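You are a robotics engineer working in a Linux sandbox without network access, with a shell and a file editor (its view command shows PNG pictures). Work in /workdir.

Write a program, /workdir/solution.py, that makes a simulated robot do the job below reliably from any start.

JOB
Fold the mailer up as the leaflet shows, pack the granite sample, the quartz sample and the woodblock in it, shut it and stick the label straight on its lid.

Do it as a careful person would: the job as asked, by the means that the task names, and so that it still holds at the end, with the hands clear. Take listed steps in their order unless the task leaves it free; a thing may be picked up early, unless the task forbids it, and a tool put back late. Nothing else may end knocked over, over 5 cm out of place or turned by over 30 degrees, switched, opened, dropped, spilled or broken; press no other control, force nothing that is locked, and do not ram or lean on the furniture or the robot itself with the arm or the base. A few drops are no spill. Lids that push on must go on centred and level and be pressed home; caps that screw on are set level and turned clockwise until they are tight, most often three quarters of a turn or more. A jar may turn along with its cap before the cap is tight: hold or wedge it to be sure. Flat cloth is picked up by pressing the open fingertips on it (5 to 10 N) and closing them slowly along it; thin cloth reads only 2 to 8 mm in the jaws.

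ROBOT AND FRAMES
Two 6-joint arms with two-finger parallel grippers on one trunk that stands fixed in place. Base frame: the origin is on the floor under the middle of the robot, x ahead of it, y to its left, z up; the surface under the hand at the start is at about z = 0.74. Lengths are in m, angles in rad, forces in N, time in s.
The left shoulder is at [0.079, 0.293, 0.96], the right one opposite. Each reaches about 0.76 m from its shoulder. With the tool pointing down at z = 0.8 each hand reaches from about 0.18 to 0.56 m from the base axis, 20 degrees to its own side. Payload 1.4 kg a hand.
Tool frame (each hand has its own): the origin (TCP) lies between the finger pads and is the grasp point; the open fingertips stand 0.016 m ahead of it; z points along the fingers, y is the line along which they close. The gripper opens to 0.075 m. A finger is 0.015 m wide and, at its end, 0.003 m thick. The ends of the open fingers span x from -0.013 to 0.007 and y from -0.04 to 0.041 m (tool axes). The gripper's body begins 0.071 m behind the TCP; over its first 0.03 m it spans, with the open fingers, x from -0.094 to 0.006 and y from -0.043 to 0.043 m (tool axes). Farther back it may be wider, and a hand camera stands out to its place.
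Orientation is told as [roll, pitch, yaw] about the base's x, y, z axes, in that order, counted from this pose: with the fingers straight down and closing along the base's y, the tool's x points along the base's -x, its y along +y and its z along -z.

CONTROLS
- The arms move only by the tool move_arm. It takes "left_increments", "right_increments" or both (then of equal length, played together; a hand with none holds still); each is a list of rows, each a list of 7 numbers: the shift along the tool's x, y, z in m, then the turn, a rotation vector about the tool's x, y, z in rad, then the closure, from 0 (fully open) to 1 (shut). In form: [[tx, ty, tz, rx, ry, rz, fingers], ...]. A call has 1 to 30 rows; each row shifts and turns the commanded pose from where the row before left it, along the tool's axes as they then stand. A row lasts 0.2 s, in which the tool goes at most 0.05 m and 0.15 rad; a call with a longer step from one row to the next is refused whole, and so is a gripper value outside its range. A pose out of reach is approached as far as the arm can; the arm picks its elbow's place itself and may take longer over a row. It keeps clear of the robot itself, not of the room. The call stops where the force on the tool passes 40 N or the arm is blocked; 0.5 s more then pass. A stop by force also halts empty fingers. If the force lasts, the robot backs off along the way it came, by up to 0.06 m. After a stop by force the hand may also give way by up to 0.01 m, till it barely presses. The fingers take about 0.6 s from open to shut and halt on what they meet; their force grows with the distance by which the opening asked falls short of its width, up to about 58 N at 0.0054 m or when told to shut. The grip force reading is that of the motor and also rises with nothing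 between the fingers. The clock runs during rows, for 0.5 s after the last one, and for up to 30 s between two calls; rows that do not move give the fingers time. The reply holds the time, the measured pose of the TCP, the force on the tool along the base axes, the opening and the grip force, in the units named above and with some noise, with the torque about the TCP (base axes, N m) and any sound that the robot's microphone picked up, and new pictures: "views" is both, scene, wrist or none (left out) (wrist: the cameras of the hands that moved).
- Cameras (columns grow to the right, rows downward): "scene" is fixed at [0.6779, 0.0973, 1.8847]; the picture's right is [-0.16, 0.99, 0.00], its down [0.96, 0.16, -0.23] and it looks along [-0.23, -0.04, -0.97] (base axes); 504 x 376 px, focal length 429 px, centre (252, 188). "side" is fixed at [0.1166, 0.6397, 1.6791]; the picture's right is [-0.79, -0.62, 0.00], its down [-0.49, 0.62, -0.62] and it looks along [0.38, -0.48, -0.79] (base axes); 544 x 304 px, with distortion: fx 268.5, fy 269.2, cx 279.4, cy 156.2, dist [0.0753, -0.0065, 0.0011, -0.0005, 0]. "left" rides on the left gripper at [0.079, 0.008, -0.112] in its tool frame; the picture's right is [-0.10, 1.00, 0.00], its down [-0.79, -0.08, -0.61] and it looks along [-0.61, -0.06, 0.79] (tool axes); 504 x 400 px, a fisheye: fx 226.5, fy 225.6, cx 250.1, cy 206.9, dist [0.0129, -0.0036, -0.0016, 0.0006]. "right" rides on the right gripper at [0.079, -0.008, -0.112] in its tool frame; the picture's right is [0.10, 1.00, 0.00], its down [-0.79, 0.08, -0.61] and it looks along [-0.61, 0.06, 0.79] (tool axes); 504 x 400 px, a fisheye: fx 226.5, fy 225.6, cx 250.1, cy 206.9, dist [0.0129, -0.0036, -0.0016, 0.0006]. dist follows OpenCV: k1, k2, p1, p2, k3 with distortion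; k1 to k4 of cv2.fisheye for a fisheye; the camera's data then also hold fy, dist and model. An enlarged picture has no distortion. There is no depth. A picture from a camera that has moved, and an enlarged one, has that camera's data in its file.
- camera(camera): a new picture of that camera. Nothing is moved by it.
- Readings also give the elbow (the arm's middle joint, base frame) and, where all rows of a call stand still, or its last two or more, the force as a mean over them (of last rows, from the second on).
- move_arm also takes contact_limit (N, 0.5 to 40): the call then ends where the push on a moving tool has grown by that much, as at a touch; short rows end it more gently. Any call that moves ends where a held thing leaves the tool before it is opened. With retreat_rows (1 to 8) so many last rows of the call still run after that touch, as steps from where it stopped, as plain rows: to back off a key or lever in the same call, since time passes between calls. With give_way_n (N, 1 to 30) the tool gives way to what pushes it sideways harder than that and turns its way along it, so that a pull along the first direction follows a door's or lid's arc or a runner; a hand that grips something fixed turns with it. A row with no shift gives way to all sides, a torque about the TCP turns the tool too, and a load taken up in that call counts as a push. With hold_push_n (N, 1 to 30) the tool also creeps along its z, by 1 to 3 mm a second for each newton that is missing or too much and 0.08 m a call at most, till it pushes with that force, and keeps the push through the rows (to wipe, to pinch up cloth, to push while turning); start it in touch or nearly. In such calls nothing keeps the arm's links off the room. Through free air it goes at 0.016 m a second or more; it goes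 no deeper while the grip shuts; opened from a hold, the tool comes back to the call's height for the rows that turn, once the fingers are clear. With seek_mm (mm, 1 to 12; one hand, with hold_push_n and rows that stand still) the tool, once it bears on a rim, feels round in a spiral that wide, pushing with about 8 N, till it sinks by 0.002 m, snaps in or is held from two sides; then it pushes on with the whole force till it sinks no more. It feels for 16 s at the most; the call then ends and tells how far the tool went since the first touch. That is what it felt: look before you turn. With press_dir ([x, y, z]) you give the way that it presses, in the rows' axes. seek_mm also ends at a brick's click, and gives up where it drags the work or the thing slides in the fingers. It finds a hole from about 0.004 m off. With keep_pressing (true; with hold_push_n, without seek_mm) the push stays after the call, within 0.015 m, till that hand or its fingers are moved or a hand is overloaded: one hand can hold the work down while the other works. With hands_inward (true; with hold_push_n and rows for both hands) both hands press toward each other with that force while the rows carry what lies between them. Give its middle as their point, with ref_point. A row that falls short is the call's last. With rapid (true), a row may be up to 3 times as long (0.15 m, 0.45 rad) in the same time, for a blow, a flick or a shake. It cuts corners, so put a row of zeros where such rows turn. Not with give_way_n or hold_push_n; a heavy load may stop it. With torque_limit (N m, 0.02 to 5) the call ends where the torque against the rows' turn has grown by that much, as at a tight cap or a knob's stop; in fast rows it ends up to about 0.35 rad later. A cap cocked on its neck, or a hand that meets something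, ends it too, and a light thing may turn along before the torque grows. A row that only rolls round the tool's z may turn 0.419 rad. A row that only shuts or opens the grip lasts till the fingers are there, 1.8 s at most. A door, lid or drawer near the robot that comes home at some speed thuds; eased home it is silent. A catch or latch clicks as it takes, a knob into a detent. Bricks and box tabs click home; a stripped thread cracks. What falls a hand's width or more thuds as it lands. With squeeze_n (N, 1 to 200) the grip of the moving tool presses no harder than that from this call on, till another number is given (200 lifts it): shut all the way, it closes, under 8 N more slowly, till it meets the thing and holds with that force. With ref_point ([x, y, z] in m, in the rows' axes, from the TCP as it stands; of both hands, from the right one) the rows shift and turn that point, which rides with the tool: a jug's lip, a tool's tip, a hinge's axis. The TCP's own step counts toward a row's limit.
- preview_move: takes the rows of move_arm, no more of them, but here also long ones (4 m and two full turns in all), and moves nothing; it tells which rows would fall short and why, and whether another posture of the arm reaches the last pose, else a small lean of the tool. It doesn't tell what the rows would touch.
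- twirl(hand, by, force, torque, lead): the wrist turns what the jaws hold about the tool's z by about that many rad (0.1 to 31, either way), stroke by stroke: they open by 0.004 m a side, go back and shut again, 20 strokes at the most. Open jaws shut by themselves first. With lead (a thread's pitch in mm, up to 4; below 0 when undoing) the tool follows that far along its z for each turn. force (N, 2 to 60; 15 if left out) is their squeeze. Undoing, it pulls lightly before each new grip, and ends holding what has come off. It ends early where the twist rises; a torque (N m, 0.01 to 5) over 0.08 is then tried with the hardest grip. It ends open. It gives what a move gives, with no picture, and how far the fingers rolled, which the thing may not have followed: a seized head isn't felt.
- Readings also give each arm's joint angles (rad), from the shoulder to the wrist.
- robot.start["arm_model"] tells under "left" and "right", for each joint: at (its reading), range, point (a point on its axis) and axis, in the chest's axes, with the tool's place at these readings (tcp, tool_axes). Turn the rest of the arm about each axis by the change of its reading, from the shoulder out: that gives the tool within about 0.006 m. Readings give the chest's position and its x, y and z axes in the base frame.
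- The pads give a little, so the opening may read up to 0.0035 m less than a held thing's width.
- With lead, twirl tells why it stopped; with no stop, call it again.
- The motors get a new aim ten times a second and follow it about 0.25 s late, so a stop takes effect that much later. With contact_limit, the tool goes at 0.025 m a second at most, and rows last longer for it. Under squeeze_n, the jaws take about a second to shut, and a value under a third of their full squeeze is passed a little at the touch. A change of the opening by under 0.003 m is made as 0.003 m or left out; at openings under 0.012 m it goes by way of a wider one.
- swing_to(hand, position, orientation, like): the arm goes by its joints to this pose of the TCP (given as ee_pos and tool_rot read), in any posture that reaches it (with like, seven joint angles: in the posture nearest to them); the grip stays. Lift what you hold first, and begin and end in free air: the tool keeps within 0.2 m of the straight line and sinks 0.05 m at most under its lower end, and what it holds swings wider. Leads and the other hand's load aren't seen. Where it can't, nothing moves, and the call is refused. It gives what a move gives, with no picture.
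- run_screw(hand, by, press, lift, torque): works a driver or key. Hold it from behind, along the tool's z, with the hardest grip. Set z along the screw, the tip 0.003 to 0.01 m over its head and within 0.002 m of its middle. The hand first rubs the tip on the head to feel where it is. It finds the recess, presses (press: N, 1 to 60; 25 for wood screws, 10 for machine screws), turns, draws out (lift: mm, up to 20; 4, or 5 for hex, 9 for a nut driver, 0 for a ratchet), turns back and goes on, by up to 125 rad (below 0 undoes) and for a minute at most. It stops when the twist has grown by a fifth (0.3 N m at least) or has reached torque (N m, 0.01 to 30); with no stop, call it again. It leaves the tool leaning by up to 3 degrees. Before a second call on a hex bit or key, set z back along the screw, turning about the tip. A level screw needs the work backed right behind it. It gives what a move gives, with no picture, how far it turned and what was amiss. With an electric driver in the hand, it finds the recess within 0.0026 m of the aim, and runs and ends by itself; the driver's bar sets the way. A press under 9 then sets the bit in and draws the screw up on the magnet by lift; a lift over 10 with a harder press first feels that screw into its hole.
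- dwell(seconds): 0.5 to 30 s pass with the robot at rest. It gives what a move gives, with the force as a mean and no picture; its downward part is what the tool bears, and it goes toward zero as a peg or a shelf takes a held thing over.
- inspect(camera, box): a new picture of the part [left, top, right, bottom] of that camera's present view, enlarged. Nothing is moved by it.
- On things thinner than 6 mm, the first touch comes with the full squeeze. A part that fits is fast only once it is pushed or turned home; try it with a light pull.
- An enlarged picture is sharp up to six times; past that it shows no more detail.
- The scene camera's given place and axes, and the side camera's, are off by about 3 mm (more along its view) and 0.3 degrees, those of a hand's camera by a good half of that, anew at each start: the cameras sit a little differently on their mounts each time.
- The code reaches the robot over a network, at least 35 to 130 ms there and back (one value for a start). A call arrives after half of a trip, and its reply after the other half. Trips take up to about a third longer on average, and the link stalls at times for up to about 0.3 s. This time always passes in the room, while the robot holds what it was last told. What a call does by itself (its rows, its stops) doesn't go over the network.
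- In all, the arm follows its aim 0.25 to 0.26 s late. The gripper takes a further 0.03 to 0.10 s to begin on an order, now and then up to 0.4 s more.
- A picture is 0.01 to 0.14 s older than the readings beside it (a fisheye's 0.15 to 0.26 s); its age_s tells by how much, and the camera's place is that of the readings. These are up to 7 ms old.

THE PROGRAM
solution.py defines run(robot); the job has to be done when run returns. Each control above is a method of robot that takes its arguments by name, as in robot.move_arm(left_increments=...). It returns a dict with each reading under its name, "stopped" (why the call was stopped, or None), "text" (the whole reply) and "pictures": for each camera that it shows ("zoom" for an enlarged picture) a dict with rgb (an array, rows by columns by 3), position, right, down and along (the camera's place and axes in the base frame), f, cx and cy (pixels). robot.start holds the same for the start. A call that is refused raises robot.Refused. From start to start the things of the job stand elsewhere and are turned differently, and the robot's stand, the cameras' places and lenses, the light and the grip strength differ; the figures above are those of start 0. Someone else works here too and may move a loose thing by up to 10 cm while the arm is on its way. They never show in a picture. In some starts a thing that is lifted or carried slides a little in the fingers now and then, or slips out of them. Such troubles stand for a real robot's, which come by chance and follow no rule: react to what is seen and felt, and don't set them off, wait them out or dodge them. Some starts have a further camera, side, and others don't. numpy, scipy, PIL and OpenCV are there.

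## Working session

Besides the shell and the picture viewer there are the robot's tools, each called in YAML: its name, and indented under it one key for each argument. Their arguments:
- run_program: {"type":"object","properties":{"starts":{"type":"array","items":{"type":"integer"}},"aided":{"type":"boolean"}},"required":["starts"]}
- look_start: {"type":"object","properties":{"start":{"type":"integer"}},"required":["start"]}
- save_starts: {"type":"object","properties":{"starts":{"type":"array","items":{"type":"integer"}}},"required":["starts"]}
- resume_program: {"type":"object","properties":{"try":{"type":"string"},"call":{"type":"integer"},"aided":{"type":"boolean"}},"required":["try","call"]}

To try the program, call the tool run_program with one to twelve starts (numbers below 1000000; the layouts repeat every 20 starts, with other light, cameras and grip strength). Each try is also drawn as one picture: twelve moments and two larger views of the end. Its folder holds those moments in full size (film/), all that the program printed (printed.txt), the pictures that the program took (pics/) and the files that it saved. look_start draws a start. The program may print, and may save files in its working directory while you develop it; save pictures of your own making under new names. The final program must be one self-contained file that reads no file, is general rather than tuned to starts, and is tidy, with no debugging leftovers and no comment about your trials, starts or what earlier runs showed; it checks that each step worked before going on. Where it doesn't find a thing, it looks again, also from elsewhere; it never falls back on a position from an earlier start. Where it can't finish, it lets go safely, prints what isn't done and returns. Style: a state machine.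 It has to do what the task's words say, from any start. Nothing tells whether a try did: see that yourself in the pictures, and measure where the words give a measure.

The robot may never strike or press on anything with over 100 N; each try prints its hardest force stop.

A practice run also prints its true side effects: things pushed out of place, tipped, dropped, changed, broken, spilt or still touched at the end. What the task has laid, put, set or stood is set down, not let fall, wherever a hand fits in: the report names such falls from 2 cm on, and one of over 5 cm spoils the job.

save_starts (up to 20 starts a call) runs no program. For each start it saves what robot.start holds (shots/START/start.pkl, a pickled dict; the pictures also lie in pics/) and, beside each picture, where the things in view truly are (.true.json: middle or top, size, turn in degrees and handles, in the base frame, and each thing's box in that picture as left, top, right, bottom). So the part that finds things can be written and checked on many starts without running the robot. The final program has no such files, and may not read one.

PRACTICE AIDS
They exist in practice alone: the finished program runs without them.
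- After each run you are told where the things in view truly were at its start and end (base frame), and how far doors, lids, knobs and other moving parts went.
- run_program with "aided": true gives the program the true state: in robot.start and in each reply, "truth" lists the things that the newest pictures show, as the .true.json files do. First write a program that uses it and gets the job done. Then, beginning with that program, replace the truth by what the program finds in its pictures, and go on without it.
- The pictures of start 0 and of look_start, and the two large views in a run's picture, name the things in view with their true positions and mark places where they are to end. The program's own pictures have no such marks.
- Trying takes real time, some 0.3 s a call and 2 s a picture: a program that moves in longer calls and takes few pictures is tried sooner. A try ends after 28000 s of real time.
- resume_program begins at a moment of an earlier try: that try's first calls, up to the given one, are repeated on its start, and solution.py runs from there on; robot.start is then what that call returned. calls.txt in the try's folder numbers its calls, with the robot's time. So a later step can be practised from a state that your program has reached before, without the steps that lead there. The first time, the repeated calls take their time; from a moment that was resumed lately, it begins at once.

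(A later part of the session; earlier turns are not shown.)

```bash
cd /workdir; cat src/e_rig.py src/g_work.py dev.py
```

```text
TIP = 0.016
OPEN = 0.075
STIFFNESS = np.array([88.0, 78.0, 82.0, 10.5, 10.2, 10.5])
FLEX = np.array([0.0026, 0.0007, 0.0013, 0.007, 0.008, 0.0126])
FRICTION = np.radians([0.15, 0.4, 0.45, 0.35, 0.2, 0.15])
NO_PUSH = np.zeros(3)


class Trouble(Exception):
    """A step could not be carried out as planned."""


def cross_matrix(v):
    return np.cross(np.eye(3), v)


class Arm:
    """One arm: how it truly stands for its readings, and what to command for a wanted pose and push.

    An aim is a dict: `at`, the place of the fingertips (of one of them with `pad` = +-1); `tool`, the tool's axes;
    `gap`, the opening; `push`, the force that the tips are to exert."""

    def __init__(self, hand, reading):
        self.hand = hand
        self.home = solve_arm(hand, np.array([0.38, 0.3 * SIDE[hand], 0.85]), DOWN)
        self.set_errors(np.zeros(15))
        self.reading, self.aim = reading, {"pad": 0, "push": NO_PUSH, "gap": reading[hand + "_width"]}
        self.let_be()
        (p, R), camera = self.commanded, Picture(reading["pictures"][hand])
        self.camera = R.T @ (camera.position - p), camera.axes @ R

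    def set_errors(self, errors):
        """The joints' offsets, the camera's shift and turn on its mount, and the tool's shift at the home pose."""
        self.offsets, self.mount = errors[:6], errors[6:12]
        self.shift = errors[12:] + chain(self.hand, self.home)[2] - chain(self.hand, self.home + self.offsets)[2]

    def let_be(self):
        """Takes the present pose as the commanded one, as the robot does after a stop."""
        self.commanded = self.read_pose
        self.aim = {**self.aim, "at": self.tip, "tool": self.pose[1], "push": NO_PUSH}
        self.drag = np.zeros(6)

    @property
    def read_pose(self):
        return np.array(self.reading[self.hand + "_ee_pos"]), from_rpy(self.reading[self.hand + "_tool_rot"])

    @property
    def angles(self):
        """The joint readings; the tool's pose tells them more steadily, except near a straight elbow."""
        read, q = np.delete(np.array(self.reading[self.hand + "_joint angles"]), 2), solve_arm(self.hand, *self.read_pose)
        return q if q is not None and np.abs(q - read).max() < 0.03 else read

    @property
    def width(self):
        return self.reading[self.hand + "_width"]

    @property
    def push(self):
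        return -np.array(self.reading.get(self.hand + "_mean force", self.reading[self.hand + "_wrist_force"]))

    @property
    def true_angles(self):
        points, axes, p, _ = chain(self.hand, self.angles)
        load = self.push if np.any(self.aim["push"]) else NO_PUSH
        return self.angles + self.offsets - FLEX * (np.cross(axes, p - points) @ load)

    @property
    def pose(self):
        _, _, p, R = chain(self.hand, self.true_angles)
        return p + self.shift, R

    @property
    def tip(self):
        p, R = self.pose
        return p + R @ self.tip_offset(self.aim)

    @staticmethod
    def tip_offset(aim):
        return np.array([0, aim["pad"] * aim["gap"] / 2, TIP])

    def tcp(self, aim):
        return aim["at"] - aim["tool"] @ self.tip_offset(aim), aim["tool"]

    def joints(self, aim):
        p, R = self.tcp(aim)
        return solve_arm(self.hand, p - self.shift, R)

    def steps(self, way, start=None):
        """The aims of a way, one for each row. `pace` (m) and `rows` in a waypoint slow its stretch down."""
        a, out = start or self.aim, []
        for point in way:
            b = {key: point.get(key, a[key]) for key in a}
            a = {**a, "pad": b["pad"], "at": self.tcp(a)[0] + a["tool"] @ self.tip_offset({**a, "pad": b["pad"]})}
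            b["at"] = point.get("at", a["at"])
            turn = rotvec(a["tool"].T @ b["tool"])
            if np.linalg.norm(turn) > 2:
                turn = max(turn, turn - 2 * math.pi * unit(turn), key=lambda t: margin(
                    self.hand, (self.tcp(a)[0] + self.tcp(b)[0]) / 2, a["tool"] @ from_rotvec(t / 2)))
            first, last = self.joints(a), self.joints(b)
            count = math.ceil(max(point.get("rows", 1), np.linalg.norm(b["at"] - a["at"]) / point.get("pace", 0.03),
                                  np.linalg.norm(turn) / 0.12, np.linalg.norm(b["push"] - a["push"]) / 6,
                                  0 if first is None or last is None else np.abs(last - first).max() / 0.14,
                                  abs(b["gap"] - a["gap"]) / 0.025) - 1e-9)
            for t in np.arange(1, count + 1) / count:
                out.append({**{key: a[key] + (b[key] - a[key]) * t for key in ("at", "gap", "push")},
                            "tool": a["tool"] @ from_rotvec(turn * t), "pad": b["pad"]})
            a = b
        return out

    def room(self, aims):
        """How far (rad) the joints stay from their stops through these aims."""
        return min(margin(self.hand, *self.tcp(aim)) for aim in aims)

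    def commands(self, aims):
        """The poses to command for these aims, with the joints' offsets, give and friction allowed for."""
        out, drag = [], self.drag
        last = self.joints(self.aim)
        for aim in aims:
            q = self.joints(aim)
            if q is None:
                raise Trouble(f"the {self.hand} hand does not reach there")
            points, axes, _, _ = chain(self.hand, q)
            torque = np.cross(axes, aim["at"] - self.shift - points) @ aim["push"]
            drag = np.clip(drag + (0 if last is None else q - last) / 0.006, -1, 1)
            wanted = q - self.offsets + torque * (1 / STIFFNESS + FLEX) + drag * FRICTION
            out.append((chain(self.hand, np.clip(wanted, Q_LOW + 0.03, Q_HIGH - 0.03))[2:], drag, aim))
            last = q
        return out

    def place_view(self, view, q):
        """Puts a hand camera's view where it truly was at these joint readings; returns how the errors move it."""
        points, axes, p, R = chain(self.hand, q + self.offsets)
        place = p + R @ (self.camera[0] + self.mount[:3])
        view.position, view.axes = place + self.shift, self.camera[1] @ from_rotvec(self.mount[3:]).T @ R.T
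        home_points, home_axes, home, _ = chain(self.hand, self.home + self.offsets)
        moves = np.cross(axes, place - points) - np.cross(home_axes, home - home_points)
        return np.block([[moves.T, R, np.zeros((3, 3)), np.eye(3)], [axes.T, np.zeros((3, 3)), R, np.zeros((3, 3))]])


class Rig:
    """The robot's two arms and its cameras, all in the true base frame."""

    def __init__(self, robot):
        self.robot = robot
        self.arms = {hand: Arm(hand, robot.start) for hand in SIDE}
        self.scene_error = np.zeros(6)
        self.scene = None

    def take(self, reading):
        for arm in self.arms.values():
            arm.reading = reading

    def move(self, ways, rest=0, **options):
        """Plays the hands' ways together, then `rest` rows that stand still. Returns False if it was stopped."""
        aims = {hand: self.arms[hand].steps(way) for hand, way in ways.items()}
        count = max(map(len, aims.values())) + rest
        plans = {hand: self.arms[hand].commands(a + a[-1:] * (count - len(a))) for hand, a in aims.items()}
        rows, poses = [], {hand: self.arms[hand].commanded for hand in ways}
        for i in range(count):
            steps = {hand: (plans[hand][i][0][0] - p, rotvec(R.T @ plans[hand][i][0][1])) for hand, (p, R) in poses.items()}
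            parts = 1 + int(max(max(np.linalg.norm(s) / 0.049, np.linalg.norm(t) / 0.148) for s, t in steps.values()))
            for _ in range(parts):
                row = {}
                for hand, (shift, turn) in steps.items():
                    (p, R), (_, drag, aim) = poses[hand], plans[hand][i]
                    poses[hand] = p + shift / parts, R @ from_rotvec(turn / parts)
                    numbers = [*(R.T @ shift / parts), *(turn / parts), np.clip(1 - aim["gap"] / OPEN, 0, 1)]
                    row[hand] = [float(n) for n in numbers], poses[hand], drag, aim
                rows.append(row)
        size = math.ceil(len(rows) / math.ceil(len(rows) / 30))
        for first in range(0, len(rows), size):
            chunk = rows[first:first + size]
            try:
                reply = self.robot.move_arm(**{h + "_increments": [r[h][0] for r in chunk] for h in ways}, **options)
            except self.robot.Refused as refusal:
                raise Trouble(f"a move was refused: {refusal}")
            self.take(reply)
            stopped = bool(reply["stopped"]) or "out of reach" in reply["text"]
            for hand in ways:
                arm = self.arms[hand]
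                _, arm.commanded, arm.drag, arm.aim = chunk[-1][hand]
                if stopped:
                    arm.let_be()
            if stopped:
                return False
        return True

    def go(self, ways, rest=0, **options):
        """A move that has to run to its end."""
        if not self.move(ways, rest, **options):
            raise Trouble("a move was stopped on its way")

    def wait(self, seconds):
        self.take(self.robot.dwell(seconds=seconds))

    def snap(self, hand):
        """A picture of a hand's camera, taken with the arm at rest, and the joint readings that place it."""
        arm = self.arms[hand]
        for _ in range(3):
            (p, R), view = arm.read_pose, View(self.robot.camera(camera=hand)["pictures"][hand])
            if np.linalg.norm(p + R @ arm.camera[0] - view.position) < 0.004:
                break
            self.wait(0.6)
        return view, arm.true_angles - arm.offsets

    def look(self, hand):
        view, q = self.snap(hand)
        self.arms[hand].place_view(view, q)
        return view

    def place_scene(self, view):
        view.position = view.nominal[0] + self.scene_error[:3]
        view.axes = view.nominal[1] @ from_rotvec(self.scene_error[3:]).T
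        return view

    def overview(self, around=None, half=0.3):
        """A picture of the scene camera, enlarged around a place if one is given."""
        if around is None or self.scene is None:
            view = self.scene = View(self.robot.camera(camera="scene")["pictures"]["scene"])
        else:
            height, width = self.scene.red.shape
            size = half * self.scene.f[0] / np.linalg.norm(around - self.scene.position) * np.array([width / height, 1])
            middle = self.scene.project(around)
            box = np.clip(np.r_[middle - size, middle + size], 0, [width, height] * 2)
            view = View(self.robot.inspect(camera="scene", box=[int(b) for b in box])["pictures"]["zoom"])
        view.nominal = view.position, view.axes
        return self.place_scene(view)

    def calibrate(self, shots, scene, blank):
        """Finds the arms' and the cameras' errors from pictures of the flat blank.

        Returns the blank and how many pictures the worse of the two hands has added."""
        arm_spread = np.r_[np.radians([0.7, 0.6, 0.7, 2.8, 2.2, 2.4]), [0.0016] * 3, [0.003] * 3, [0.003] * 3]
        prior = np.diag(1 / np.r_[arm_spread, arm_spread, [0.003] * 3, [0.004] * 3, 0.03, 0.03, 0.1] ** 2)
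        noise = np.diag([0.0008] * 3 + [0.003] * 3) ** 2
        x, doubt, used = np.zeros(39), np.linalg.inv(prior), []
        start = np.array([*blank.p[:2], blank.yaw])
        for searches in ([(40, 28, 18, 12, 8, 5, 3), (16, 10, 6, 4, 3)], [(24, 14, 8, 5, 3), (8, 5, 3)], [(6, 4, 3, 3)]):
            knowledge, pull, used = prior.copy(), -prior @ x, []
            for hand, view, q in [("scene", scene, None)] + shots:
                H = np.zeros((6, 39))
                if hand == "scene":
                    self.place_scene(view)
                    H[:, 30:36] = np.eye(6)
                else:
                    first = 15 * list(SIDE).index(hand)
                    H[:, first:first + 15] = self.arms[hand].place_view(view, q)
                H[:3] -= cross_matrix(blank.p - view.position) @ H[3:]
                H = -H
                H[[0, 1, 5], [36, 37, 38]] = 1
                spread = H @ doubt @ H.T + noise
                seen, told, agreeing = max((fit_mailer(view, blank, 4 * spread, reaches=r) for r in searches),
                                           key=lambda fit: fit[2])
                miss = np.r_[seen.p - blank.p, rotvec(seen.R @ blank.R.T)]
                blur = np.linalg.inv(told + np.eye(6))
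                if agreeing >= 130:
                    weight = np.linalg.inv(blur + noise) / (1 + miss @ np.linalg.solve(blur + spread, miss) / 20)
                    knowledge += H.T @ weight @ H
                    pull += H.T @ weight @ miss
                    used.append(hand)
            doubt = np.linalg.inv(knowledge)
            x = x + doubt @ pull
            for arm, errors in zip(self.arms.values(), (x[:15], x[15:30])):
                arm.set_errors(errors)
            self.scene_error = x[30:36]
            blank = Mailer.lying(*(start + x[36:]))
        for arm in self.arms.values():
            arm.aim = {**arm.aim, "at": arm.tip, "tool": arm.pose[1]}
        return blank, min(used.count(hand) for hand in SIDE)


OTHER = {"left": "right", "right": "left"}
SHOULDER = {hand: np.array([0.06, 0.3 * s, 0.96]) for hand, s in SIDE.items()}


def easy_tool(hand, at, least=0.0):
    """The tool as it reaches a place most easily: turned away from the shoulder, tilted more the farther it is."""
    x, y, _ = at - SHOULDER[hand]
    return tool(math.degrees(math.atan2(y, x)), max(least, np.interp(math.hypot(x, y), (0.38, 0.62), (0, 40))))


class Flap:
    """A panel that turns about its crease, from `out` toward `up`; all in the mailer's frame (mm, degrees, N)."""

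    def __init__(self, crease, out, length, up=(0, 0, 1)):
        self.crease, self.out, self.up = np.array(crease, float), np.array(out, float), np.array(up, float)
        self.length = length

    def along(self, angle):
        c, s = cos_sin(angle)
        return self.out * c + self.up * s

    def at(self, angle, radius, behind=0.0):
        return self.crease + self.along(angle) * radius - self.along(angle + 90) * behind

    def push(self, angle, inward, onward):
        return self.along(angle + 90) * onward - self.along(angle) * inward


def hand_up(pose):
    """The way from the fingertips to the wrist in the mailer's frame."""
    return -(rot(EZ, math.pi / 2) @ tool(*pose))[:, 2]


def blend(x, marks, values):
    return np.array([np.interp(x, marks, column) for column in zip(*values)])


def sweep(first, last, step):
    return np.linspace(first, last, math.ceil(abs(last - first) / step) + 1)


def land(u, v, z=CARD, push=4.0, over=110.0, **aim):
    """The way down onto a level surface, ending with a push on it."""
    return [dict(at=(u, v, over), push=(0, 0, 0), **aim), dict(at=(u, v, z + 14)), dict(at=(u, v, z - 1), pace=4),
            dict(push=(0, 0, -push))]


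class Bench:
    """Moves and looks in the mailer's own frame.

    Ways are written for the right hand as the one that acts and the left as its helper, in mm, degrees and N,
    with the tool as (heading, tilt, lean) and a heading of 0 toward the lid. For the left hand they are mirrored."""

    def __init__(self, robot):
        self.rig = Rig(robot)
        self.arms = self.rig.arms
        self.mailer = None
        self.hand = "right"

    def to_base(self, point):
        flip, out = np.array([-SIDE[self.hand], 1, 1]), dict(point)
        if "at" in point:
            out["at"] = self.mailer.at(*flip * point["at"])
        if "push" in point:
            out["push"] = self.mailer.R @ (flip * point["push"])
        if "tool" in point:
            R = point["tool"] if np.ndim(point["tool"]) == 2 else tool(*point["tool"])
            mirror = np.diag([1, flip[0], 1])
            out["tool"] = self.mailer.R @ rot(EZ, math.pi / 2) @ mirror @ R @ mirror
        for key, factor in (("pad", int(flip[0])), ("gap", MM), ("pace", MM)):
            if key in point:
                out[key] = point[key] * factor
        return out

    def ways(self, act, helper):
        return {hand: [self.to_base(p) for p in way]
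                for hand, way in ((self.hand, act), (OTHER[self.hand], helper)) if way}

    def work(self, act=(), helper=(), rest=0, **options):
        self.rig.go(self.ways(act, helper), rest, **options)

    def place_of(self, hand):
        """Where a hand's fingertips are, as the ways name places."""
        return (self.arms[hand].tip - self.mailer.p) @ self.mailer.R / MM * (-SIDE[self.hand], 1, 1)

    def aim_of(self, hand):
        return (self.arms[hand].aim["at"] - self.mailer.p) @ self.mailer.R / MM * (-SIDE[self.hand], 1, 1)

    def lift_off(self, hand, height=110.0):
        """The way straight up from wherever the hand is."""
        u, v, z = self.aim_of(hand)
        return [dict(push=(0, 0, 0)), dict(at=(u, v, max(z, height)))]

    def park(self, *hands):
        """Takes hands up and back to their own sides, out of the scene camera's way."""
        ways = {}
        for hand in hands:
            at = self.arms[hand].aim["at"]
            ways[hand] = [dict(push=NO_PUSH), dict(at=np.r_[at[:2], max(at[2], 0.88)], pace=0.04),
                          dict(at=np.array([0.21, 0.46 * SIDE[hand], 0.93]), tool=tool(40 * SIDE[hand]), pad=0, pace=0.04)]
        self.rig.go(ways)

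    def observe(self, hand=None, expect=None, spread=8.0):
        """Finds the mailer anew in a picture, and the angles of the panels that `expect` has guesses for."""
        view = self.rig.look(hand) if hand else self.rig.overview(self.mailer.at(0, 47, 0))
        expect = expect or {}
        doubt = np.diag([0.008, 0.008, 0.001, 0.003, 0.003, 0.04]) ** 2
        seen, _, agreeing = fit_mailer(view, self.mailer.folded(expect), doubt, dict.fromkeys(expect, spread))
        if agreeing >= 40:
            self.mailer = Mailer(seen.p, rot(EZ, seen.yaw), seen.angles)
        return agreeing


import base64, pickle, time, traceback
np.set_printoptions(precision=1, suppress=True, linewidth=200)
LOG = open("log.txt", "w"); TRACE = open("trace.pkl", "wb")
def log(*a): print(*a, file=LOG, flush=True)
SHORT = {"front": "front wall", "back": "back wall", "lid": "lid", "tuck": "tuck flap"}
for _s in SIDE:
    SHORT.update({_s + " front ear": _s + " front ear", _s + " back ear": _s + " back ear", _s + " outer": _s + " outer wall",
                  _s + " top": _s + " wall top", _s + " inner": _s + " inner wall", _s + " wing": _s + " lid wing"})
def abbr(n): return "".join(w[0] for w in n.split()) if " " in n else n[:4]


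class Tap:
    """Counts calls and keeps the truth."""
    def __init__(s, robot, n=0):
        s.r, s.n, s.start, s.Refused, s.truth, s.t = robot, n, robot.start, robot.Refused, {}, robot.start.get("t", 0)
        s.keep(robot.start); s.job = None
        if "left" not in (s.start.get("pictures") or {}):
            dummy = dict(rgb=np.zeros((4, 4, 3), np.uint8), position=[0, 0, 0], right=[1, 0, 0], down=[0, 1, 0], along=[0, 0, 1], f=1, cx=1, cy=1)
            s.start = {**s.start, "pictures": {"left": dummy, "right": dummy}}
    def keep(s, r):
        if r.get("truth"): s.truth = {e["name"]: e for e in r["truth"]}
        s.t = r.get("t", s.t)
    def __getattr__(s, name):
        def call(**k):
            s.n += 1
            r = getattr(s.r, name)(**k); s.keep(r)
            rec = {q: v for q, v in r.items() if q not in ("pictures",)}
            rec.update(n=s.n, call=name, opts={q: v for q, v in k.items() if "incr" not in q}, cams=list(r.get("pictures") or []))
            j = s.job
            if j and j.mailer: rec.update(mailer=(j.mailer.p, j.mailer.R, dict(j.mailer.angles)), hand=j.hand, scene_error=j.rig.scene_error,
                arms={h: dict(offsets=a.offsets, mount=a.mount, shift=a.shift, camera=a.camera, q=a.true_angles - a.offsets, aim=a.aim) for h, a in j.arms.items()})
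            pickle.dump(rec, TRACE); TRACE.flush()
            if name not in ("camera", "inspect"):
                for l in r["text"].split("\n"):
                    if not l.startswith(("t:", "left_", "right_", "chest")) and "joints allow" not in l and l.strip(): log("   TEXT #%d" % s.n, l[:200])
            return r
        return call


class Dev(Job):
    def __init__(s, robot):
        s.tap = Tap(robot); super().__init__(s.tap); s.tap.job = s
    def true_angles(s):
        return {n: s.tap.truth["mailer " + t]["now"] for n, t in SHORT.items() if "mailer " + t in s.tap.truth}
    def true_pose(s):
        m = s.tap.truth.get("mailer")
        if not m or s.mailer is None: return ""
        return "pose err %s %.1f tilt %s" % ((s.mailer.at(0, 0, 1.5) - m["centre"]) @ s.mailer.R * 1000, math.degrees(wrap(s.mailer.yaw - math.radians(m["yaw"]))), m.get("tilt"))
    def hands(s, only_helper=False):
        out = ""
        for h in (s.hand, OTHER[s.hand]):
            a = s.arms[h]
            if (h == s.hand and not only_helper) or np.any(a.aim["push"]):
                out += " %s %s d%s F%s w%.1f" % (h[0], np.round(s.aim_of(h)).astype(int), np.round(s.place_of(h) - s.aim_of(h)).astype(int), np.round(a.push @ s.mailer.R * (-SIDE[s.hand], 1, 1)).astype(int), a.width * 1000)
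        return out
    def note(s, tag, cams=None):
        if "dry" in s.tap.start: return
        if tag in ("hold", "slid"): return log(tag + s.hands(True))
        angles, pose, first = {}, "", s.tap.n + 1
        for c in cams or (s.hand,):
            if c in SIDE: s.rig.look(c)
            elif c in s.cams:
                pic = Picture(s.cams[c]); p = s.mailer.at(0, 20, 40); u, v = pic.project(p); k = 0.2 * pic.f[0] / np.linalg.norm(p - pic.position); H, W = pic.rgb.shape[:2]
                s.tap.inspect(camera=c, box=[int(max(0, u - k * W / H)), int(max(0, v - k)), int(min(W, u + k * W / H)), int(min(H, v + k))])
            angles.update(s.true_angles()); pose = s.true_pose() or pose
        log("%s #%d t%.0f" % (tag, first, s.tap.t) + s.hands(), "|", " ".join("%s=%.0f" % (abbr(n), a) for n, a in angles.items() if abs(a) > 1 or abs(s.mailer.angles[n]) > 1), "|", pose)
    def observe(s, hand=None, expect=None, *a, **k):
        if "dry" in s.tap.start:
            s.mailer = s.mailer.folded(expect or {}); return 200
        n = super().observe(hand, expect, *a, **k); t = s.true_angles()
        log("  look #%d %s n=%d" % (s.tap.n, hand, n), " ".join("%s %.0f/%s" % (abbr(m), s.mailer.angles[m], "%.0f" % t[m] if m in t else "?") for m in NAMES[1:] if m in (expect or {}) or abs(t.get(m, s.mailer.angles[m]) - s.mailer.angles[m]) > 3), s.true_pose())
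        if CHEAT: s.mailer = s.mailer.folded(t)
        return n
    def save(s, state):
        keep = {k: v for k, v in s.__dict__.items() if k not in ("tap", "rig", "arms", "cams", "mailer", "goal")}
        arms = {h: {k: v for k, v in a.__dict__.items()} for h, a in s.arms.items()}
        for a in arms.values(): a["reading"] = {k: v for k, v in a["reading"].items() if k not in ("pictures", "text", "truth")}
        cams = {c: {k: v for k, v in d.items() if k != "rgb"} | {"shape": np.shape(d["rgb"])} for c, d in s.cams.items()}
        m = s.mailer and (s.mailer.p, s.mailer.R, s.mailer.angles)
        pickle.dump(dict(state=state, n=s.tap.n, t=s.tap.t, keep=keep, arms=arms, cams=cams, mailer=m, scene_error=s.rig.scene_error), open("state_%03d_%s.pkl" % (s.tap.n, state), "wb"))
    def restore(s, d):
        s.__dict__.update(d["keep"]); s.tap.n = d["n"]; s.mailer = Mailer(*d["mailer"]); s.rig.scene_error = d["scene_error"]
        for h, a in d["arms"].items(): s.arms[h].__dict__.update(a)
        s.cams = {c: {**v, "rgb": np.zeros(v["shape"], np.uint8) + 50} for c, v in d["cams"].items()}
        s.rig.scene = View(s.cams["scene"]); s.__dict__.setdefault("lane", 0.06); return START or d["state"]


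LAYOUTS = {(0.40, 0.05): (0.25, 0.04), (0.35, 0.12): (0.19, 0.08), (0.41, 0.06): (0.25, 0.06), (0.45, -0.04): (0.30, -0.03), (0.45, 0.02): (0.24, 0.01),
           (0.46, 0.19): (0.30, 0.10), (0.36, 0.13): (0.22, 0.10), (0.34, 0.09): (0.24, 0.02), (0.43, 0.05): (0.25, 0.0)}
def run(robot):
    job = Dev(robot); state = "survey"
    if "scene" in (robot.start.get("pictures") or {}) and robot.start.get("t", 0) == 0:
        job.cams = {c: d for c, d in robot.start["pictures"].items() if c in ("scene", "side")}
        c = np.array(job.tap.truth["mailer"]["centre"][:2]) if "mailer" in job.tap.truth else np.zeros(2)
        _, job.lane = LAYOUTS[min(LAYOUTS, key=lambda k: np.linalg.norm(c - k))]
    else:
        saved = [pickle.loads(base64.b64decode(b)) for b in SAVED]
        key = lambda r: np.r_[r["left_ee_pos"], r["right_ee_pos"]]
        state = job.restore(min(saved, key=lambda d: np.linalg.norm(key(d["arms"]["left"]["reading"]) - key(robot.start)) if "left_ee_pos" in robot.start else 0))
    try:
        while state and state != STOP:
            log("== %s #%d t%.0f" % (state, job.tap.n, job.tap.t)); state = getattr(job, state)()
            job.tap.dwell(seconds=0.5); job.save(state)
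    except Exception as e:
        log(traceback.format_exc() if not isinstance(e, Trouble) else "TROUBLE %s" % e); print("FAILED in", state, e); job.note("failed", ("left", "right", "side"))
```

```bash
cd /workdir; cat tools/build.py tools/dry.py tools/see.py tools/common.py tools/pose.py tools/body.py; python tools/build.py runs/023_start2/state_120_ears.pkl
```

```text
"""build.py [stop=STATE] [cheat=0] [state pkl files...] -> solution.py (dev build)"""
import sys,glob,base64,os
opt=dict(a.split('=',1) for a in sys.argv[1:] if '=' in a)
src=''.join(open(f).read() for f in sorted(glob.glob('/workdir/src/[a-y]_*.py')))
saved=[base64.b64encode(open(a,'rb').read()).decode() for a in sys.argv[1:] if '=' not in a]
src+='\n\nSTART=%r\nSTOP=%r\nCHEAT=%s\nSAVED=%r\n'%(opt.get('start'),opt.get('stop','-'),opt.get('cheat','1'),saved)+open('/workdir/dev.py').read()
if os.path.exists('/workdir/over.py'): src+='\n'+open('/workdir/over.py').read()
open('/workdir/solution.py','w').write(src)
"""dry.py STATE cx cy [yaw=-90] [angles as name:deg ...] [stop=STATE] : runs states without physics, reports tight spots"""
import sys,os,pickle,functools,warnings,inspect as _i
warnings.simplefilter('ignore')
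os.makedirs('/tmp/dry',exist_ok=True);os.chdir('/tmp/dry')
exec(compile(open('/workdir/solution.py').read(),'solution.py','exec'));exec(open('/workdir/tools/body.py').read())
@functools.lru_cache(None)
def cloud(w): return hand_cloud(w*0.001)
def gaps(st):
    C={};B={};out={}
    for h,(p,R,w) in st.items():
        C[h]=cloud(int(round(w*200))*5)@R.T+p;q=solve_arm(h,p,R);out['m'+h[0]]=margin(h,p,R)*1000/17.45
        B[h]=arm_balls(h,q) if q is not None else np.array([[0,0,5.,0]]*9)
        out['cam'+h[0]]=(C[h][-12:,2].min()-0.74)*1000
        allp=np.r_[np.c_[C[h],np.zeros(len(C[h]))],B[h][8:]]
        d=np.maximum(np.abs(allp[:,:3]-[0.0,0,0.865])-[0.13,0.39,0.025],0);out['body'+h[0]]=(np.linalg.norm(d,axis=1)-allp[:,3]).min()*1000
    d=cKDTree(C['left']).query(C['right'],distance_upper_bound=0.06)[0].min()
    for a,b in (('left','right'),('right','left')):
        d=min(d,(cKDTree(C[a]).query(B[b][:,:3])[0]-B[b][:,3]).min())
    d=min(d,(np.linalg.norm(B['left'][:,None,:3]-B['right'][None,:,:3],axis=2)-B['left'][:,None,3]-B['right'][None,:,3]).min())
    out['hh']=d*1000
    return out
_g=np.stack(np.meshgrid(np.arange(-240,240,3.),np.arange(-122,295,3.)),-1).reshape(-1,2);_n=panel_at(_g)
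GRID={n:np.r_[_g[_n==i],RIM_PLACE[RIM_PANEL==i]] for i,n in enumerate(NAMES)}
def hand_depth(pts,p,R,w):
    """rough signed distance (mm) of points to the hand"""
    x,y,z=((pts-p)@R).T;h=TIP-z;ay=np.abs(y)
    x0,t=np.interp(h,FINGER[:,0],FINGER[:,1]),np.interp(h,FINGER[:,0],FINGER[:,2])
    fin=np.max([-h,h-0.08,(x0-x)*0.72,x-0.007,w/2-ay,ay-w/2-t],0)
    body=np.max([0.071-h+0.009,h-0.105,-0.096-x,x-0.007,ay-0.043],0)
    cyl=np.max([0.1-h,h-0.21,np.hypot(x+0.044,y)-0.031],0)
    cam=np.max([np.abs(x-0.088)-0.016,ay-0.019,np.abs(h-0.138)-0.016],0)
    rod=np.max([np.abs(x-0.035)-0.05,ay-0.006,np.abs(h-0.138)-0.006],0)
    return np.min([fin,body,cyl,cam,rod],0)*1000
def touching(m,h,p,R,w,lim=3):
    out={}
    q=solve_arm(h,p,R);B=arm_balls(h,q)[8:] if q is not None else np.zeros((0,4))
    for n,(Rn,pn) in m.frames().items():
        pts=pn+GRID[n]@Rn[:,:2].T*MM;d=hand_depth(pts,p,R,w).min()-1.5
        if len(B) and pts[:,2].max()>0.85: d=min(d,(np.linalg.norm(pts[:,None]-B[:,:3],axis=2)-B[:,3]).min()*1000)
        if d<lim and (pts[:,2].max()>0.75 or d<-3): out[h[0]+':'+abbr(n)]=d
    return out
class Fake:
    class Refused(Exception): pass
    def __init__(s):
        s.start=pickle.load(open('/workdir/shots/2/start.pkl','rb'));s.start['dry']=1
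    def dwell(s,**k): return dict(s.start,text='')
    camera=inspect=dwell
def dry_move(s,ways,rest=0,**opt):
    aims={h:s.arms[h].steps(w) for h,w in ways.items()};n=max(map(len,aims.values()))+rest
    plans={h:s.arms[h].commands(a+a[-1:]*(n-len(a))) for h,a in aims.items()};worst={}
    def keep(d,i):
        for k,v in d.items():
            if v<worst.get(k,(999,))[0]: worst[k]=(v,i)
    for i in range(n):
        for h in ways:
            a=s.arms[h];a.commanded,a.drag,a.aim=plans[h][i]
        if i%STRIDE and i<n-1: continue
        keep({k:v for k,v in gaps({h:(*a.commanded,a.aim['gap']) for h,a in s.arms.items()}).items() if k[:3]!='cam'},i)
        keep({k+('' if k[:3]=='cam' else "'"):v for k,v in gaps({h:(*a.tcp(a.aim),a.aim['gap']) for h,a in s.arms.items()}).items()},i)
        for h in ways:
            if JOB.mailer: keep(touching(JOB.mailer,h,*s.arms[h].tcp(s.arms[h].aim),s.arms[h].aim['gap']),i)
    for h,a in s.arms.items():
        p,R=a.tcp(a.aim);q=solve_arm(h,p,R)
        a.reading={**a.reading,h+'_joint angles':np.insert(q,2,0),h+'_width':a.aim['gap'],h+'_ee_pos':p,h+'_wrist_force':-a.aim['push'],h+'_tool_rot':Rotation.from_matrix(R@DOWN).as_euler('xyz')}
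    JOB.tap.t+=0.2*n+0.7
    lim={'m':6,'c':22,'b':15,'h':15}
    bad=' '.join('%s=%.0f@%d'%(k,v,i) for k,(v,i) in worst.items() if ':' in k or v<lim[k[0]])
    fr=[f for f in _i.stack() if f.filename=='solution.py' and f.function not in ('go','work','move','run')]
    if bad: print('  ','<'.join('%s:%d'%(f.function,f.lineno) for f in fr[:2]),JOB.hand[0],'n=%d'%n,bad)
    return True
Rig.move=dry_move;STRIDE=2
def setup(cx,cy,yaw=-90,angles={}):
    global JOB
    JOB=Dev(Fake());JOB.mailer=None;JOB.edge=cx-0.1;JOB.lane=cy;JOB.park(*SIDE);JOB.mailer=Mailer.lying(cx,cy,math.radians(yaw),angles);JOB.goal=Mailer.lying(cx,cy,-math.pi/2);return JOB
if __name__=='__main__':
    a=sys.argv[1:];opt=dict(x.split('=') for x in a if '=' in x);full={abbr(n):n for n in NAMES}
    for pos in [x for x in a if ',' in x]:
        job=setup(*map(float,pos.split(',')),angles={full[x.split(':')[0]]:float(x.split(':')[1]) for x in a if ':' in x});state=a[0];print('--',pos)
        while state and state!=opt.get('stop'):
            t=job.tap.t;name=state;state=getattr(job,state)();print(name,'%.0f s'%(job.tap.t-t))
"""see.py cols scale RUN:n,n,.. [RUN:n..] -> view/a.png (pictures by call number)"""
exec(open('/workdir/tools/common.py').read())
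cols,scale=int(sys.argv[1]),float(sys.argv[2]);ims=[]
for a in sys.argv[3:]:
    run,ns=a.split(':');tr=trace(run)
    for n in ns.split(','):
        over=n.endswith('o');r=tr[int(n.rstrip('o'))]
        im=overlay(placed(r),Mailer(*r['mailer']),1,allrim=True) if over else Image.open(r['file']).convert('RGB')
        if r['cams'][0] in SIDE: im=im.rotate(180)
        im=im.resize((int(im.width*scale),int(im.height*scale)),Image.BICUBIC);ImageDraw.Draw(im).text((3,3),'%s #%s %s'%(run,n,r['opts'].get('camera')),fill=(255,255,0));ims.append(im)
W,H=max(i.width for i in ims),max(i.height for i in ims)
M=Image.new('RGB',(W*min(cols,len(ims)),H*-(-len(ims)//cols)))
for k,im in enumerate(ims): M.paste(im,(k%cols*W,k//cols*H))
M.save('/workdir/view/a.png')
import sys,json,pickle,glob,os
_src=''.join(open(_f).read() for _f in sorted(glob.glob('/workdir/src/[a-y]_*.py')));open('/tmp/all.py','w').write(_src);exec(compile(_src,'/tmp/all.py','exec'))
def to_rpy(R): return Rotation.from_matrix(R @ DOWN).as_euler('xyz')
from PIL import Image,ImageDraw
np.set_printoptions(precision=4,suppress=True,linewidth=200)
def load(f):
    f=f[:-4] if f.endswith('.png') else f
    d=json.load(open(f+'.json'));d['rgb']=np.array(Image.open(f+'.png').convert('RGB'));return Picture(d)
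def plane(pic,o,a,b,ra,rb,res,grid=0.01):
    A,B=np.meshgrid(np.arange(ra[0],ra[1],res),np.arange(rb[1],rb[0],-res))
    im=Image.fromarray(pic.sample(o+A[...,None]*a+B[...,None]*b))
    if grid:
        d=ImageDraw.Draw(im,'RGBA')
        for k in range(int(np.ceil(ra[0]/grid)),int(ra[1]/grid)+1):
            x=(k*grid-ra[0])/res;d.line([x,0,x,im.height],fill=(0,255,255,160 if k%5==0 else 50))
            if k%2==0:d.text((x+1,0),str(round(k*grid*1000)),fill=(255,255,0))
        for k in range(int(np.ceil(rb[0]/grid)),int(rb[1]/grid)+1):
            y=(rb[1]-k*grid)/res;d.line([0,y,im.width,y],fill=(0,255,255,160 if k%5==0 else 50))
            if k%2==0:d.text((0,y),str(round(k*grid*1000)),fill=(255,255,0))
    return im
HALF=np.array([(0,-111),(8,-114),(11,-122),(100.5,-122),(100.5,-120.5),(130,-118.5),(155,-104),(155,-61.5),(167,-60.5),(167,-56.5),(234.5,-53.5),(234.5,53.5),(167,56.5),(167,60.5),(155,61.5),(155,104),(130,118.5),(100.5,120.5),(100,126.5),(110,131),(120,139),(130,150),(138,161),(146.5,174),(146.5,211.5),(92.5,230),(92.5,237),(87.5,237),(87.5,272),(86,280),(81,287.5),(74,292.5),(65,294)])*1e-3
OUT=np.r_[HALF,HALF[::-1]*[-1,1]]
def truth(i):
    th={}
    for f in glob.glob(f'/workdir/shots/{i}/pics/*.true.json'):
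        for e in json.load(open(f))['things']: th[e['name']]=e
    return th
def loadv(f):
    f=f[:-4] if f.endswith('.png') else f
    d=json.load(open(f+'.json'));d['rgb']=np.array(Image.open(f+'.png').convert('RGB'));return View(d)
def overlay(v,m,scale=2,guess=None,allrim=False):
    im=Image.fromarray(v.rgb).resize((v.rgb.shape[1]*scale,v.rgb.shape[0]*scale),Image.BICUBIC);d=ImageDraw.Draw(im)
    def dots(px,col):
        for x,y in (px+0.5)*scale-0.5: d.rectangle([x-.5,y-.5,x+.5,y+.5],fill=col)
    if guess: dots(outline_points(v,guess)[2],(255,255,0))
    if allrim:
        fr=list(m.frames().values());dots(v.project(np.array([fr[n][1]+fr[n][0][:,:2]@uv*MM for n,uv in zip(RIM_PANEL,RIM_PLACE)])),(0,255,255))
    _,P,px,ac=outline_points(v,m)
    if len(px):
        e=find_edges(v,px,ac,3);ok=np.abs(e)<1.2;dots(px[ok],(0,255,0));dots(px[~ok],(255,0,0))
    return im
def trace(run):
    """calls of a dev run; pictures get their file as rec['file']"""
    d=glob.glob('/workdir/runs/%s*'%run)[0] if not run.startswith('/') else run;out=[]
    with open(d+'/trace.pkl','rb') as f:
        while True:
            try: out.append(pickle.load(f))
            except EOFError: break
    fs=[f for f in sorted(glob.glob(d+'/pics/*.png'),key=lambda f:int(os.path.basename(f).split('_')[0]))]
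    pics=[r for r in out if r['cams']]
    for r,f in zip(pics[::-1],fs[::-1]):
        assert f.endswith(r['cams'][0]+'.png'),(f,r['cams']);r['file']=f
    return {r['n']:r for r in out}
def placed(rec):
    """the view of a traced picture, where the program took it to be"""
    v=loadv(rec['file']);c=rec['cams'][0]
    if c in SIDE:
        a=Arm.__new__(Arm);a.hand=c;a.home=solve_arm(c,np.array([0.38,0.3*SIDE[c],0.85]),DOWN);a.__dict__.update({k:x for k,x in rec['arms'][c].items() if k!='q'});a.place_view(v,rec['arms'][c]['q'])
    elif rec['opts'].get('camera')=='scene':
        v.position=v.position+rec['scene_error'][:3];v.axes=v.axes@from_rotvec(rec['scene_error'][3:]).T
    return v
__name__='x';exec(open('/workdir/tools/dry.py').read())
def state(job,hand,pt):
    a=job.arms[hand];aim={'pad':0,'push':NO_PUSH,'gap':0.0,**job.to_base(pt)}
    real=(*a.tcp(aim),aim['gap'])
    try: a.aim=aim;cmd=(*a.commands([aim])[0][0],aim['gap'])
    except Trouble: return None
    return real,cmd
def score(job,act,helper):
    """least gaps (mm, margins in deg) for a pair of waypoints"""
    A,B=state(job,job.hand,act),state(job,OTHER[job.hand],helper)
    if A is None or B is None: return {'reach':-99}
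    out={k:v for k,v in gaps({job.hand:A[1],OTHER[job.hand]:B[1]}).items() if k[:3]!='cam'}
    for k,v in gaps({job.hand:A[0],OTHER[job.hand]:B[0]}).items(): out[k]=min(v,out.get(k,999))
    return out
def worst(ds):
    out={}
    for d in ds:
        for k,v in d.items(): out[k]=min(v,out.get(k,999))
    return out
def show(d): return ' '.join('%s=%.0f'%kv for kv in d.items())
JOBS=[setup(cx,cy) for cx,cy in ((0.38,-0.02),(0.38,0.12),(0.445,0.12),(0.445,-0.03))]
JOBS=[setup(cx,cy) for cx,cy in ((0.38,-0.03),(0.405,0.11))]
def clear(job,hand,pt,angles,skip=()):
    st=state(job,hand,pt)
    if st is None: return {'reach':-99}
    return {k:v for k,v in touching(job.mailer.folded(angles),hand,*st[0],lim=15).items() if k[2:] not in skip}
def best_hold(acts,angles,force,box,hands=('right',),n=250,seed=0,bonus=lambda x:0):
    rng=np.random.default_rng(seed);lo,hi=np.array(box,float).T
    def f(x,full=False):
        h=dict(at=(x[0],x[1],2),tool=tuple(x[2:]),push=(0,0,-force));ds=[]
        for j in JOBS:
            for j.hand in hands:
                ds+=[score(j,a,h) for a in acts]+[clear(j,OTHER[j.hand],h,angles,('floo',))]
        w=worst(ds)
        if full: return w
        return min(v*(2 if ':' in k or k[0]=='m' else 1) for k,v in w.items())+bonus(x)
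    bx=(lo+hi)/2;bf=f(bx)
    for i in range(n):
        x=np.clip(bx+rng.normal(size=5)*(hi-lo)*0.25*(1-i/n+0.1)*(rng.random(5)<0.6),lo,hi);v=f(x)
        if v>bf: bx,bf=x,v
    print(np.round(bx),show({k:v for k,v in f(bx,True).items() if v<40}))
from scipy.spatial import cKDTree

TIP = 0.016
FINGER = np.array([[0, -5, 2.5], [20, -23, 7], [30, -33, 9], [52, -54, 19], [68, -94, 26], [80, -94, 27]]) * 1e-3


def hand_cloud(opening, pitch=0.008):
    """Points on the hand's skin in the tool's frame."""
    pts = []
    for h in np.r_[0, 0.004, np.arange(0.008, 0.081, pitch)]:
        x0, t = np.interp(h, FINGER[:, 0], FINGER[:, 1]), np.interp(h, FINGER[:, 0], FINGER[:, 2])
        for x in np.linspace(x0, 0.007, int((0.007 - x0) / pitch) + 2):
            pts += [(x, s * (opening / 2 + y), h) for s in (-1, 1) for y in (0, t / 2, t)]
    pts += [(x, y, h) for x in np.linspace(-0.096, 0.007, 11) for y in np.linspace(-0.043, 0.043, 9) for h in (0.08, 0.105)]
    pts += [(-0.044 + 0.029 * math.cos(a), 0.029 * math.sin(a), h)
            for a in np.linspace(0, 6.28, 16) for h in np.arange(0.11, 0.17, 0.011)]
    pts += [(-0.093, y, 0.126) for y in (-0.016, 0, 0.016)]
    pts += [(x, 0, 0.138) for x in np.arange(-0.01, 0.08, 0.01)]
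    pts += [(0.088 + a, y, 0.138 + b) for a, b in ((0.016, 0), (0, 0.016), (-0.016, 0), (0, -0.016)) for y in (-0.019, 0, 0.019)]
    pts = np.array(pts)
    pts[:, 2] = TIP - pts[:, 2]
    return pts


def arm_balls(hand, q):
    """Centres and radii of balls that cover the arm from its shoulder to its wrist."""
    P, A, _, _ = chain(hand, q)
    balls = []
    for a, b, r in ((P[1], P[2], 0.045), (P[2], P[3], 0.045), (P[3], P[4], 0.045)):
        balls += [(*(a + (b - a) * k), r) for k in np.linspace(0, 1, int(np.linalg.norm(b - a) / 0.03) + 2)]
    balls += [(*(P[4] + A[4] * SIDE[hand] * k), 0.037) for k in (0.03, 0.06)]
    return np.array(balls)
```

resume_program:
  try: "023_start2"
  call: 120
  aided: true

```text
start 2: the program ran to its end; ended at 304 s after 62 calls; force stops 0; side effects: sample box is still touched; picture: runs/024_start2/film.png
truly, at the start (base frame, m): mailer middle [0.415, 0.061, 0.741], turned -70.0 degrees; granite sample middle [0.54, 0.474, 0.749], turned 45.0 degrees; mailer inside top [0.418, 0.063, 0.743], turned -70.0 degrees; quartz sample middle [0.612, 0.324, 0.749], turned 15.0 degrees; woodblock middle [0.342, -0.261, 0.749], turned -23.0 degrees; label middle [0.596, -0.253, 0.815], turned -88.0 degrees; mailer right front ear middle [0.373, -0.088, 0.741], turned to -0.0 degrees (shut 90.0, open 0.0); mailer front wall middle [0.33, 0.031, 0.741], turned to 0.0 degrees (shut 90.0, open 0.0); mailer right outer wall middle [0.46, -0.066, 0.741], turned to -0.0 degrees (shut 90.0, open 0.0); mailer right wall top middle [0.472, -0.099, 0.741], turned to 0.0 degrees (shut 90.0, open 0.0); mailer right inner wall middle [0.484, -0.131, 0.741], turned to 0.0 degrees (shut 90.0, open 0.0); mailer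 right back ear middle [0.541, -0.027, 0.741], turned to 0.0 degrees (shut 90.0, open 0.0); mailer left front ear middle [0.288, 0.15, 0.741], turned to -0.0 degrees (shut 90.0, open 0.0); mailer back wall middle [0.5, 0.092, 0.741], turned to -0.0 degrees (shut 90.0, open 0.0); mailer left inner wall middle [0.345, 0.253, 0.741], turned to 0.0 degrees (shut 90.0, open 0.0); mailer left outer wall middle [0.369, 0.188, 0.741], turned to -0.0 degrees (shut 90.0, open 0.0)
truly, at the end (base frame, m): mailer middle [0.397, 0.06, 0.741], turned -90.0 degrees; granite sample middle [0.54, 0.474, 0.749], turned 45.0 degrees; mailer inside top [0.401, 0.06, 0.743], turned -90.0 degrees; quartz sample middle [0.612, 0.324, 0.749], turned 15.0 degrees; woodblock middle [0.342, -0.261, 0.749], turned -23.0 degrees; label middle [0.596, -0.253, 0.815], turned -88.0 degrees; mailer left front ear middle [0.357, 0.162, 0.777], turned to 85.4 degrees (shut 90.0, open 0.0); mailer left outer wall middle [0.398, 0.195, 0.742], turned to 0.0 degrees (shut 90.0, open 0.0); mailer front wall middle [0.33, 0.06, 0.772], turned to 75.0 degrees (shut 90.0, open 0.0); mailer right wall top middle [0.396, -0.11, 0.747], turned to -1.1 degrees (shut 90.0, open 0.0); mailer right inner wall middle [0.396, -0.144, 0.749], turned to -0.6 degrees (shut 90.0, open 0.0); mailer right outer wall middle [0.397, -0.075, 0.744], turned to 4.7 degrees (shut 90.0, open 0.0); mailer left back ear middle [0.487, 0.161, 0.768], turned to 85.4 degrees (shut 90.0, open 0.0); mailer right front ear middle [0.355, -0.043, 0.777], turned to 82.7 degrees (shut 90.0, open 0.0); mailer back wall middle [0.488, 0.059, 0.741], turned to 0.0 degrees (shut 90.0, open 0.0); mailer left wall top middle [0.399, 0.23,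 0.742], turned to 0.3 degrees (shut 90.0, open 0.0)
truly, parts that move: mailer right front ear turns from 90 (shut) to 0 (open) degrees: -0 at the start, -3.7 to 156.8 on the way, 82.7 at the end; mailer front wall turns from 90 (shut) to 0 (open) degrees: 0 at the start, 0 to 136.4 on the way, 75 at the end; mailer right outer wall turns from 90 (shut) to 0 (open) degrees: -0 at the start, -0 to 26.9 on the way, 4.7 at the end; mailer right wall top turns from 90 (shut) to 0 (open) degrees: 0 at the start, -1.6 to 15 on the way, -1.1 at the end; mailer right inner wall turns from 90 (shut) to 0 (open) degrees: 0 at the start, -1.5 to 14 on the way, -0.6 at the end; mailer right back ear turns from 90 (shut) to 0 (open) degrees: 0 at the start, 0 to 162.2 on the way, 85.3 at the end; mailer left front ear turns from 90 (shut) to 0 (open) degrees: -0 at the start, -3.7 to 161.5 on the way, 85.4 at the end; mailer back wall turns from 90 (shut) to 0 (open) degrees: -0 at the start, -0 to 0.2 on the way, 0 at the end
FAILED in sides the right side does not come up
```

```bash
cd /workdir; cut -c1-250 runs/024_start2/log.txt | sed 's/pose err//; s/tilt 0//'
```

```text
== ears #120 t181
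  look #122 right n=402 fron 82/81  [-0.1  1.9 -1.1] -0.2 
hold l [-60  25   6] d[0 0 1] F[  1   0 -21] w0.0
ear folded #126 t196 r [ 63 -42  22] d[ 0 -4  1] F[-1  0 -1] w0.0 l [-60  25   6] d[-1 -1  1] F[  0   0 -21] w0.0 | fron=76 lfe=-1 rfe=157 |  [-0.1  1.9 -0.1] -0.2 
  look #128 right n=422 fron 79/76 rfe 82/83  [0.4 2.7 0.1] -0.4 
  look #130 right n=254   [ 1.4  1.5 -0.3] -0.3 
pried #133 t212 r [141  85  37] d[ 2 -1  1] F[-4  1 -1] w50.3 l [-61  25   6] d[-1 -1  1] F[  0   0 -20] w0.0 | fron=76 lfe=-1 rbe=41 |  [ 1.4  1.5 -0.3] -0.3 
  look #135 right n=270 rbe 15/16  [0.8 1.5 0. ] -0.2 
caught #137 t218 r [131  91  32] d[-7 -5 -2] F[-2  0  0] w32.1 l [-61  25   6] d[-1 -1  1] F[  0   0 -21] w0.0 | fron=76 rbe=62 |  [0.8 1.5 0. ] -0.2 
folded #139 t221 r [59 85 19] d[ 0 -2 -1] F[-2  2 -1] w26.2 l [-61  25   6] d[-1 -1  1] F[  0   0 -20] w0.0 | fron=76 rbe=162 |  [0.8 1.5 0. ] -0.2 
  look #141 right n=265 rbe 84/85  [0.4 2.6 0.4] -0.3 
  look #144 left n=376 fron 78/76  [ 0.2  0.5 -0.5] -0.3 
hold r [-60  25   6] d[-3 -1  3] F[  3   1 -22] w0.0
ear folded #148 t243 l [ 63 -43  23] d[ 0 -5 -1] F[-1  1 -1] w0.0 r [-60  25   6] d[-1 -2  3] F[  1   0 -21] w0.0 | fron=76 lfe=162 rfe=83 rbe=85 |  [ 0.2  0.5 -0.5] -0.3 
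  look #150 left n=370 fron 79/75 lfe 82/85  [-0.8  1.5 -0.5] -0.0 
  look #152 left n=228   [-0.   0.  -0.4] -0.4 
pried #155 t258 l [141  85  37] d[ 6 -2 -2] F[-5  0 -1] w50.5 r [-60  26   6] d[-1 -2  3] F[  1   0 -21] w0.0 | fron=75 lbe=38 rfe=83 rbe=85 |  [-0.   0.  -0.4] -0.4 
  look #157 left n=245 lbe 13/14  [-0.6  1.4  0. ] -0.2 
caught #159 t264 l [131  90  34] d[-7 -3 -2] F[-1  0  0] w32.1 r [-61  24   5] d[-1 -3  3] F[  0   1 -21] w0.0 | fron=75 lbe=60 rfe=83 rbe=85 |  [-0.6  1.4  0. ] -0.2 
folded #161 t268 l [59 85 19] d[-1  0 -1] F[-1  0 -1] w26.2 r [-61  24   5] d[-1 -2  3] F[  1   0 -21] w0.0 | fron=75 lbe=162 rfe=83 rbe=85 |  [-0.6  1.4  0. ] -0.2 
  look #163 left n=237 lbe 84/85  [-0.1  0.7  0.1] -0.3 
== sides #165 t274
hold l [-50   8   4] d[ 2 -1  1] F[ -1   1 -20] w0.0
  look #169 right n=233   [ 1.   0.3 -0.7] -0.0 
pried #172 t290 r [197   0  85] d[ 4 -1  2] F[-4  2 -2] w70.5 l [-51   9   5] d[ 2 -1  1] F[  0   0 -19] w0.0 | fron=75 lfe=85 lbe=85 rfe=83 rbe=85 ro=27 rt=15 ri=14 |  [ 1.   0.3 -0.7] -0.0 
  look #174 right n=187 ro 4/6 rt 4/-2  [ 2.2  0.1 -1.7] -0.1 
pried #177 t301 r [197   0  85] d[-30   4 -13] F[-1  1  0] w70.1 l [-52   9   6] d[ 1 -2  1] F[  0   0 -18] w0.0 | fron=75 lfe=85 lbe=85 rfe=83 rbe=85 ro=5 rt=-1 ri=-1 |  [ 2.2  0.1 -1.7] -0.1 
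  look #179 right n=201 ro 4/5 rt 3/-1  [ 2.2 -0.2 -2.1] -0.1 
TROUBLE the right side does not come up
failed #180 t303 r [211   0  99] d[ 1 -1  0] F[ 1 -1  1] w70.1 l [-52   9   6] d[ 1 -2  1] F[  0   1 -19] w0.0 | fron=75 lfe=85 lbe=85 rfe=83 ro=5 rt=-1 |  [ 2.2 -0.2 -2.1] -0.1 
```

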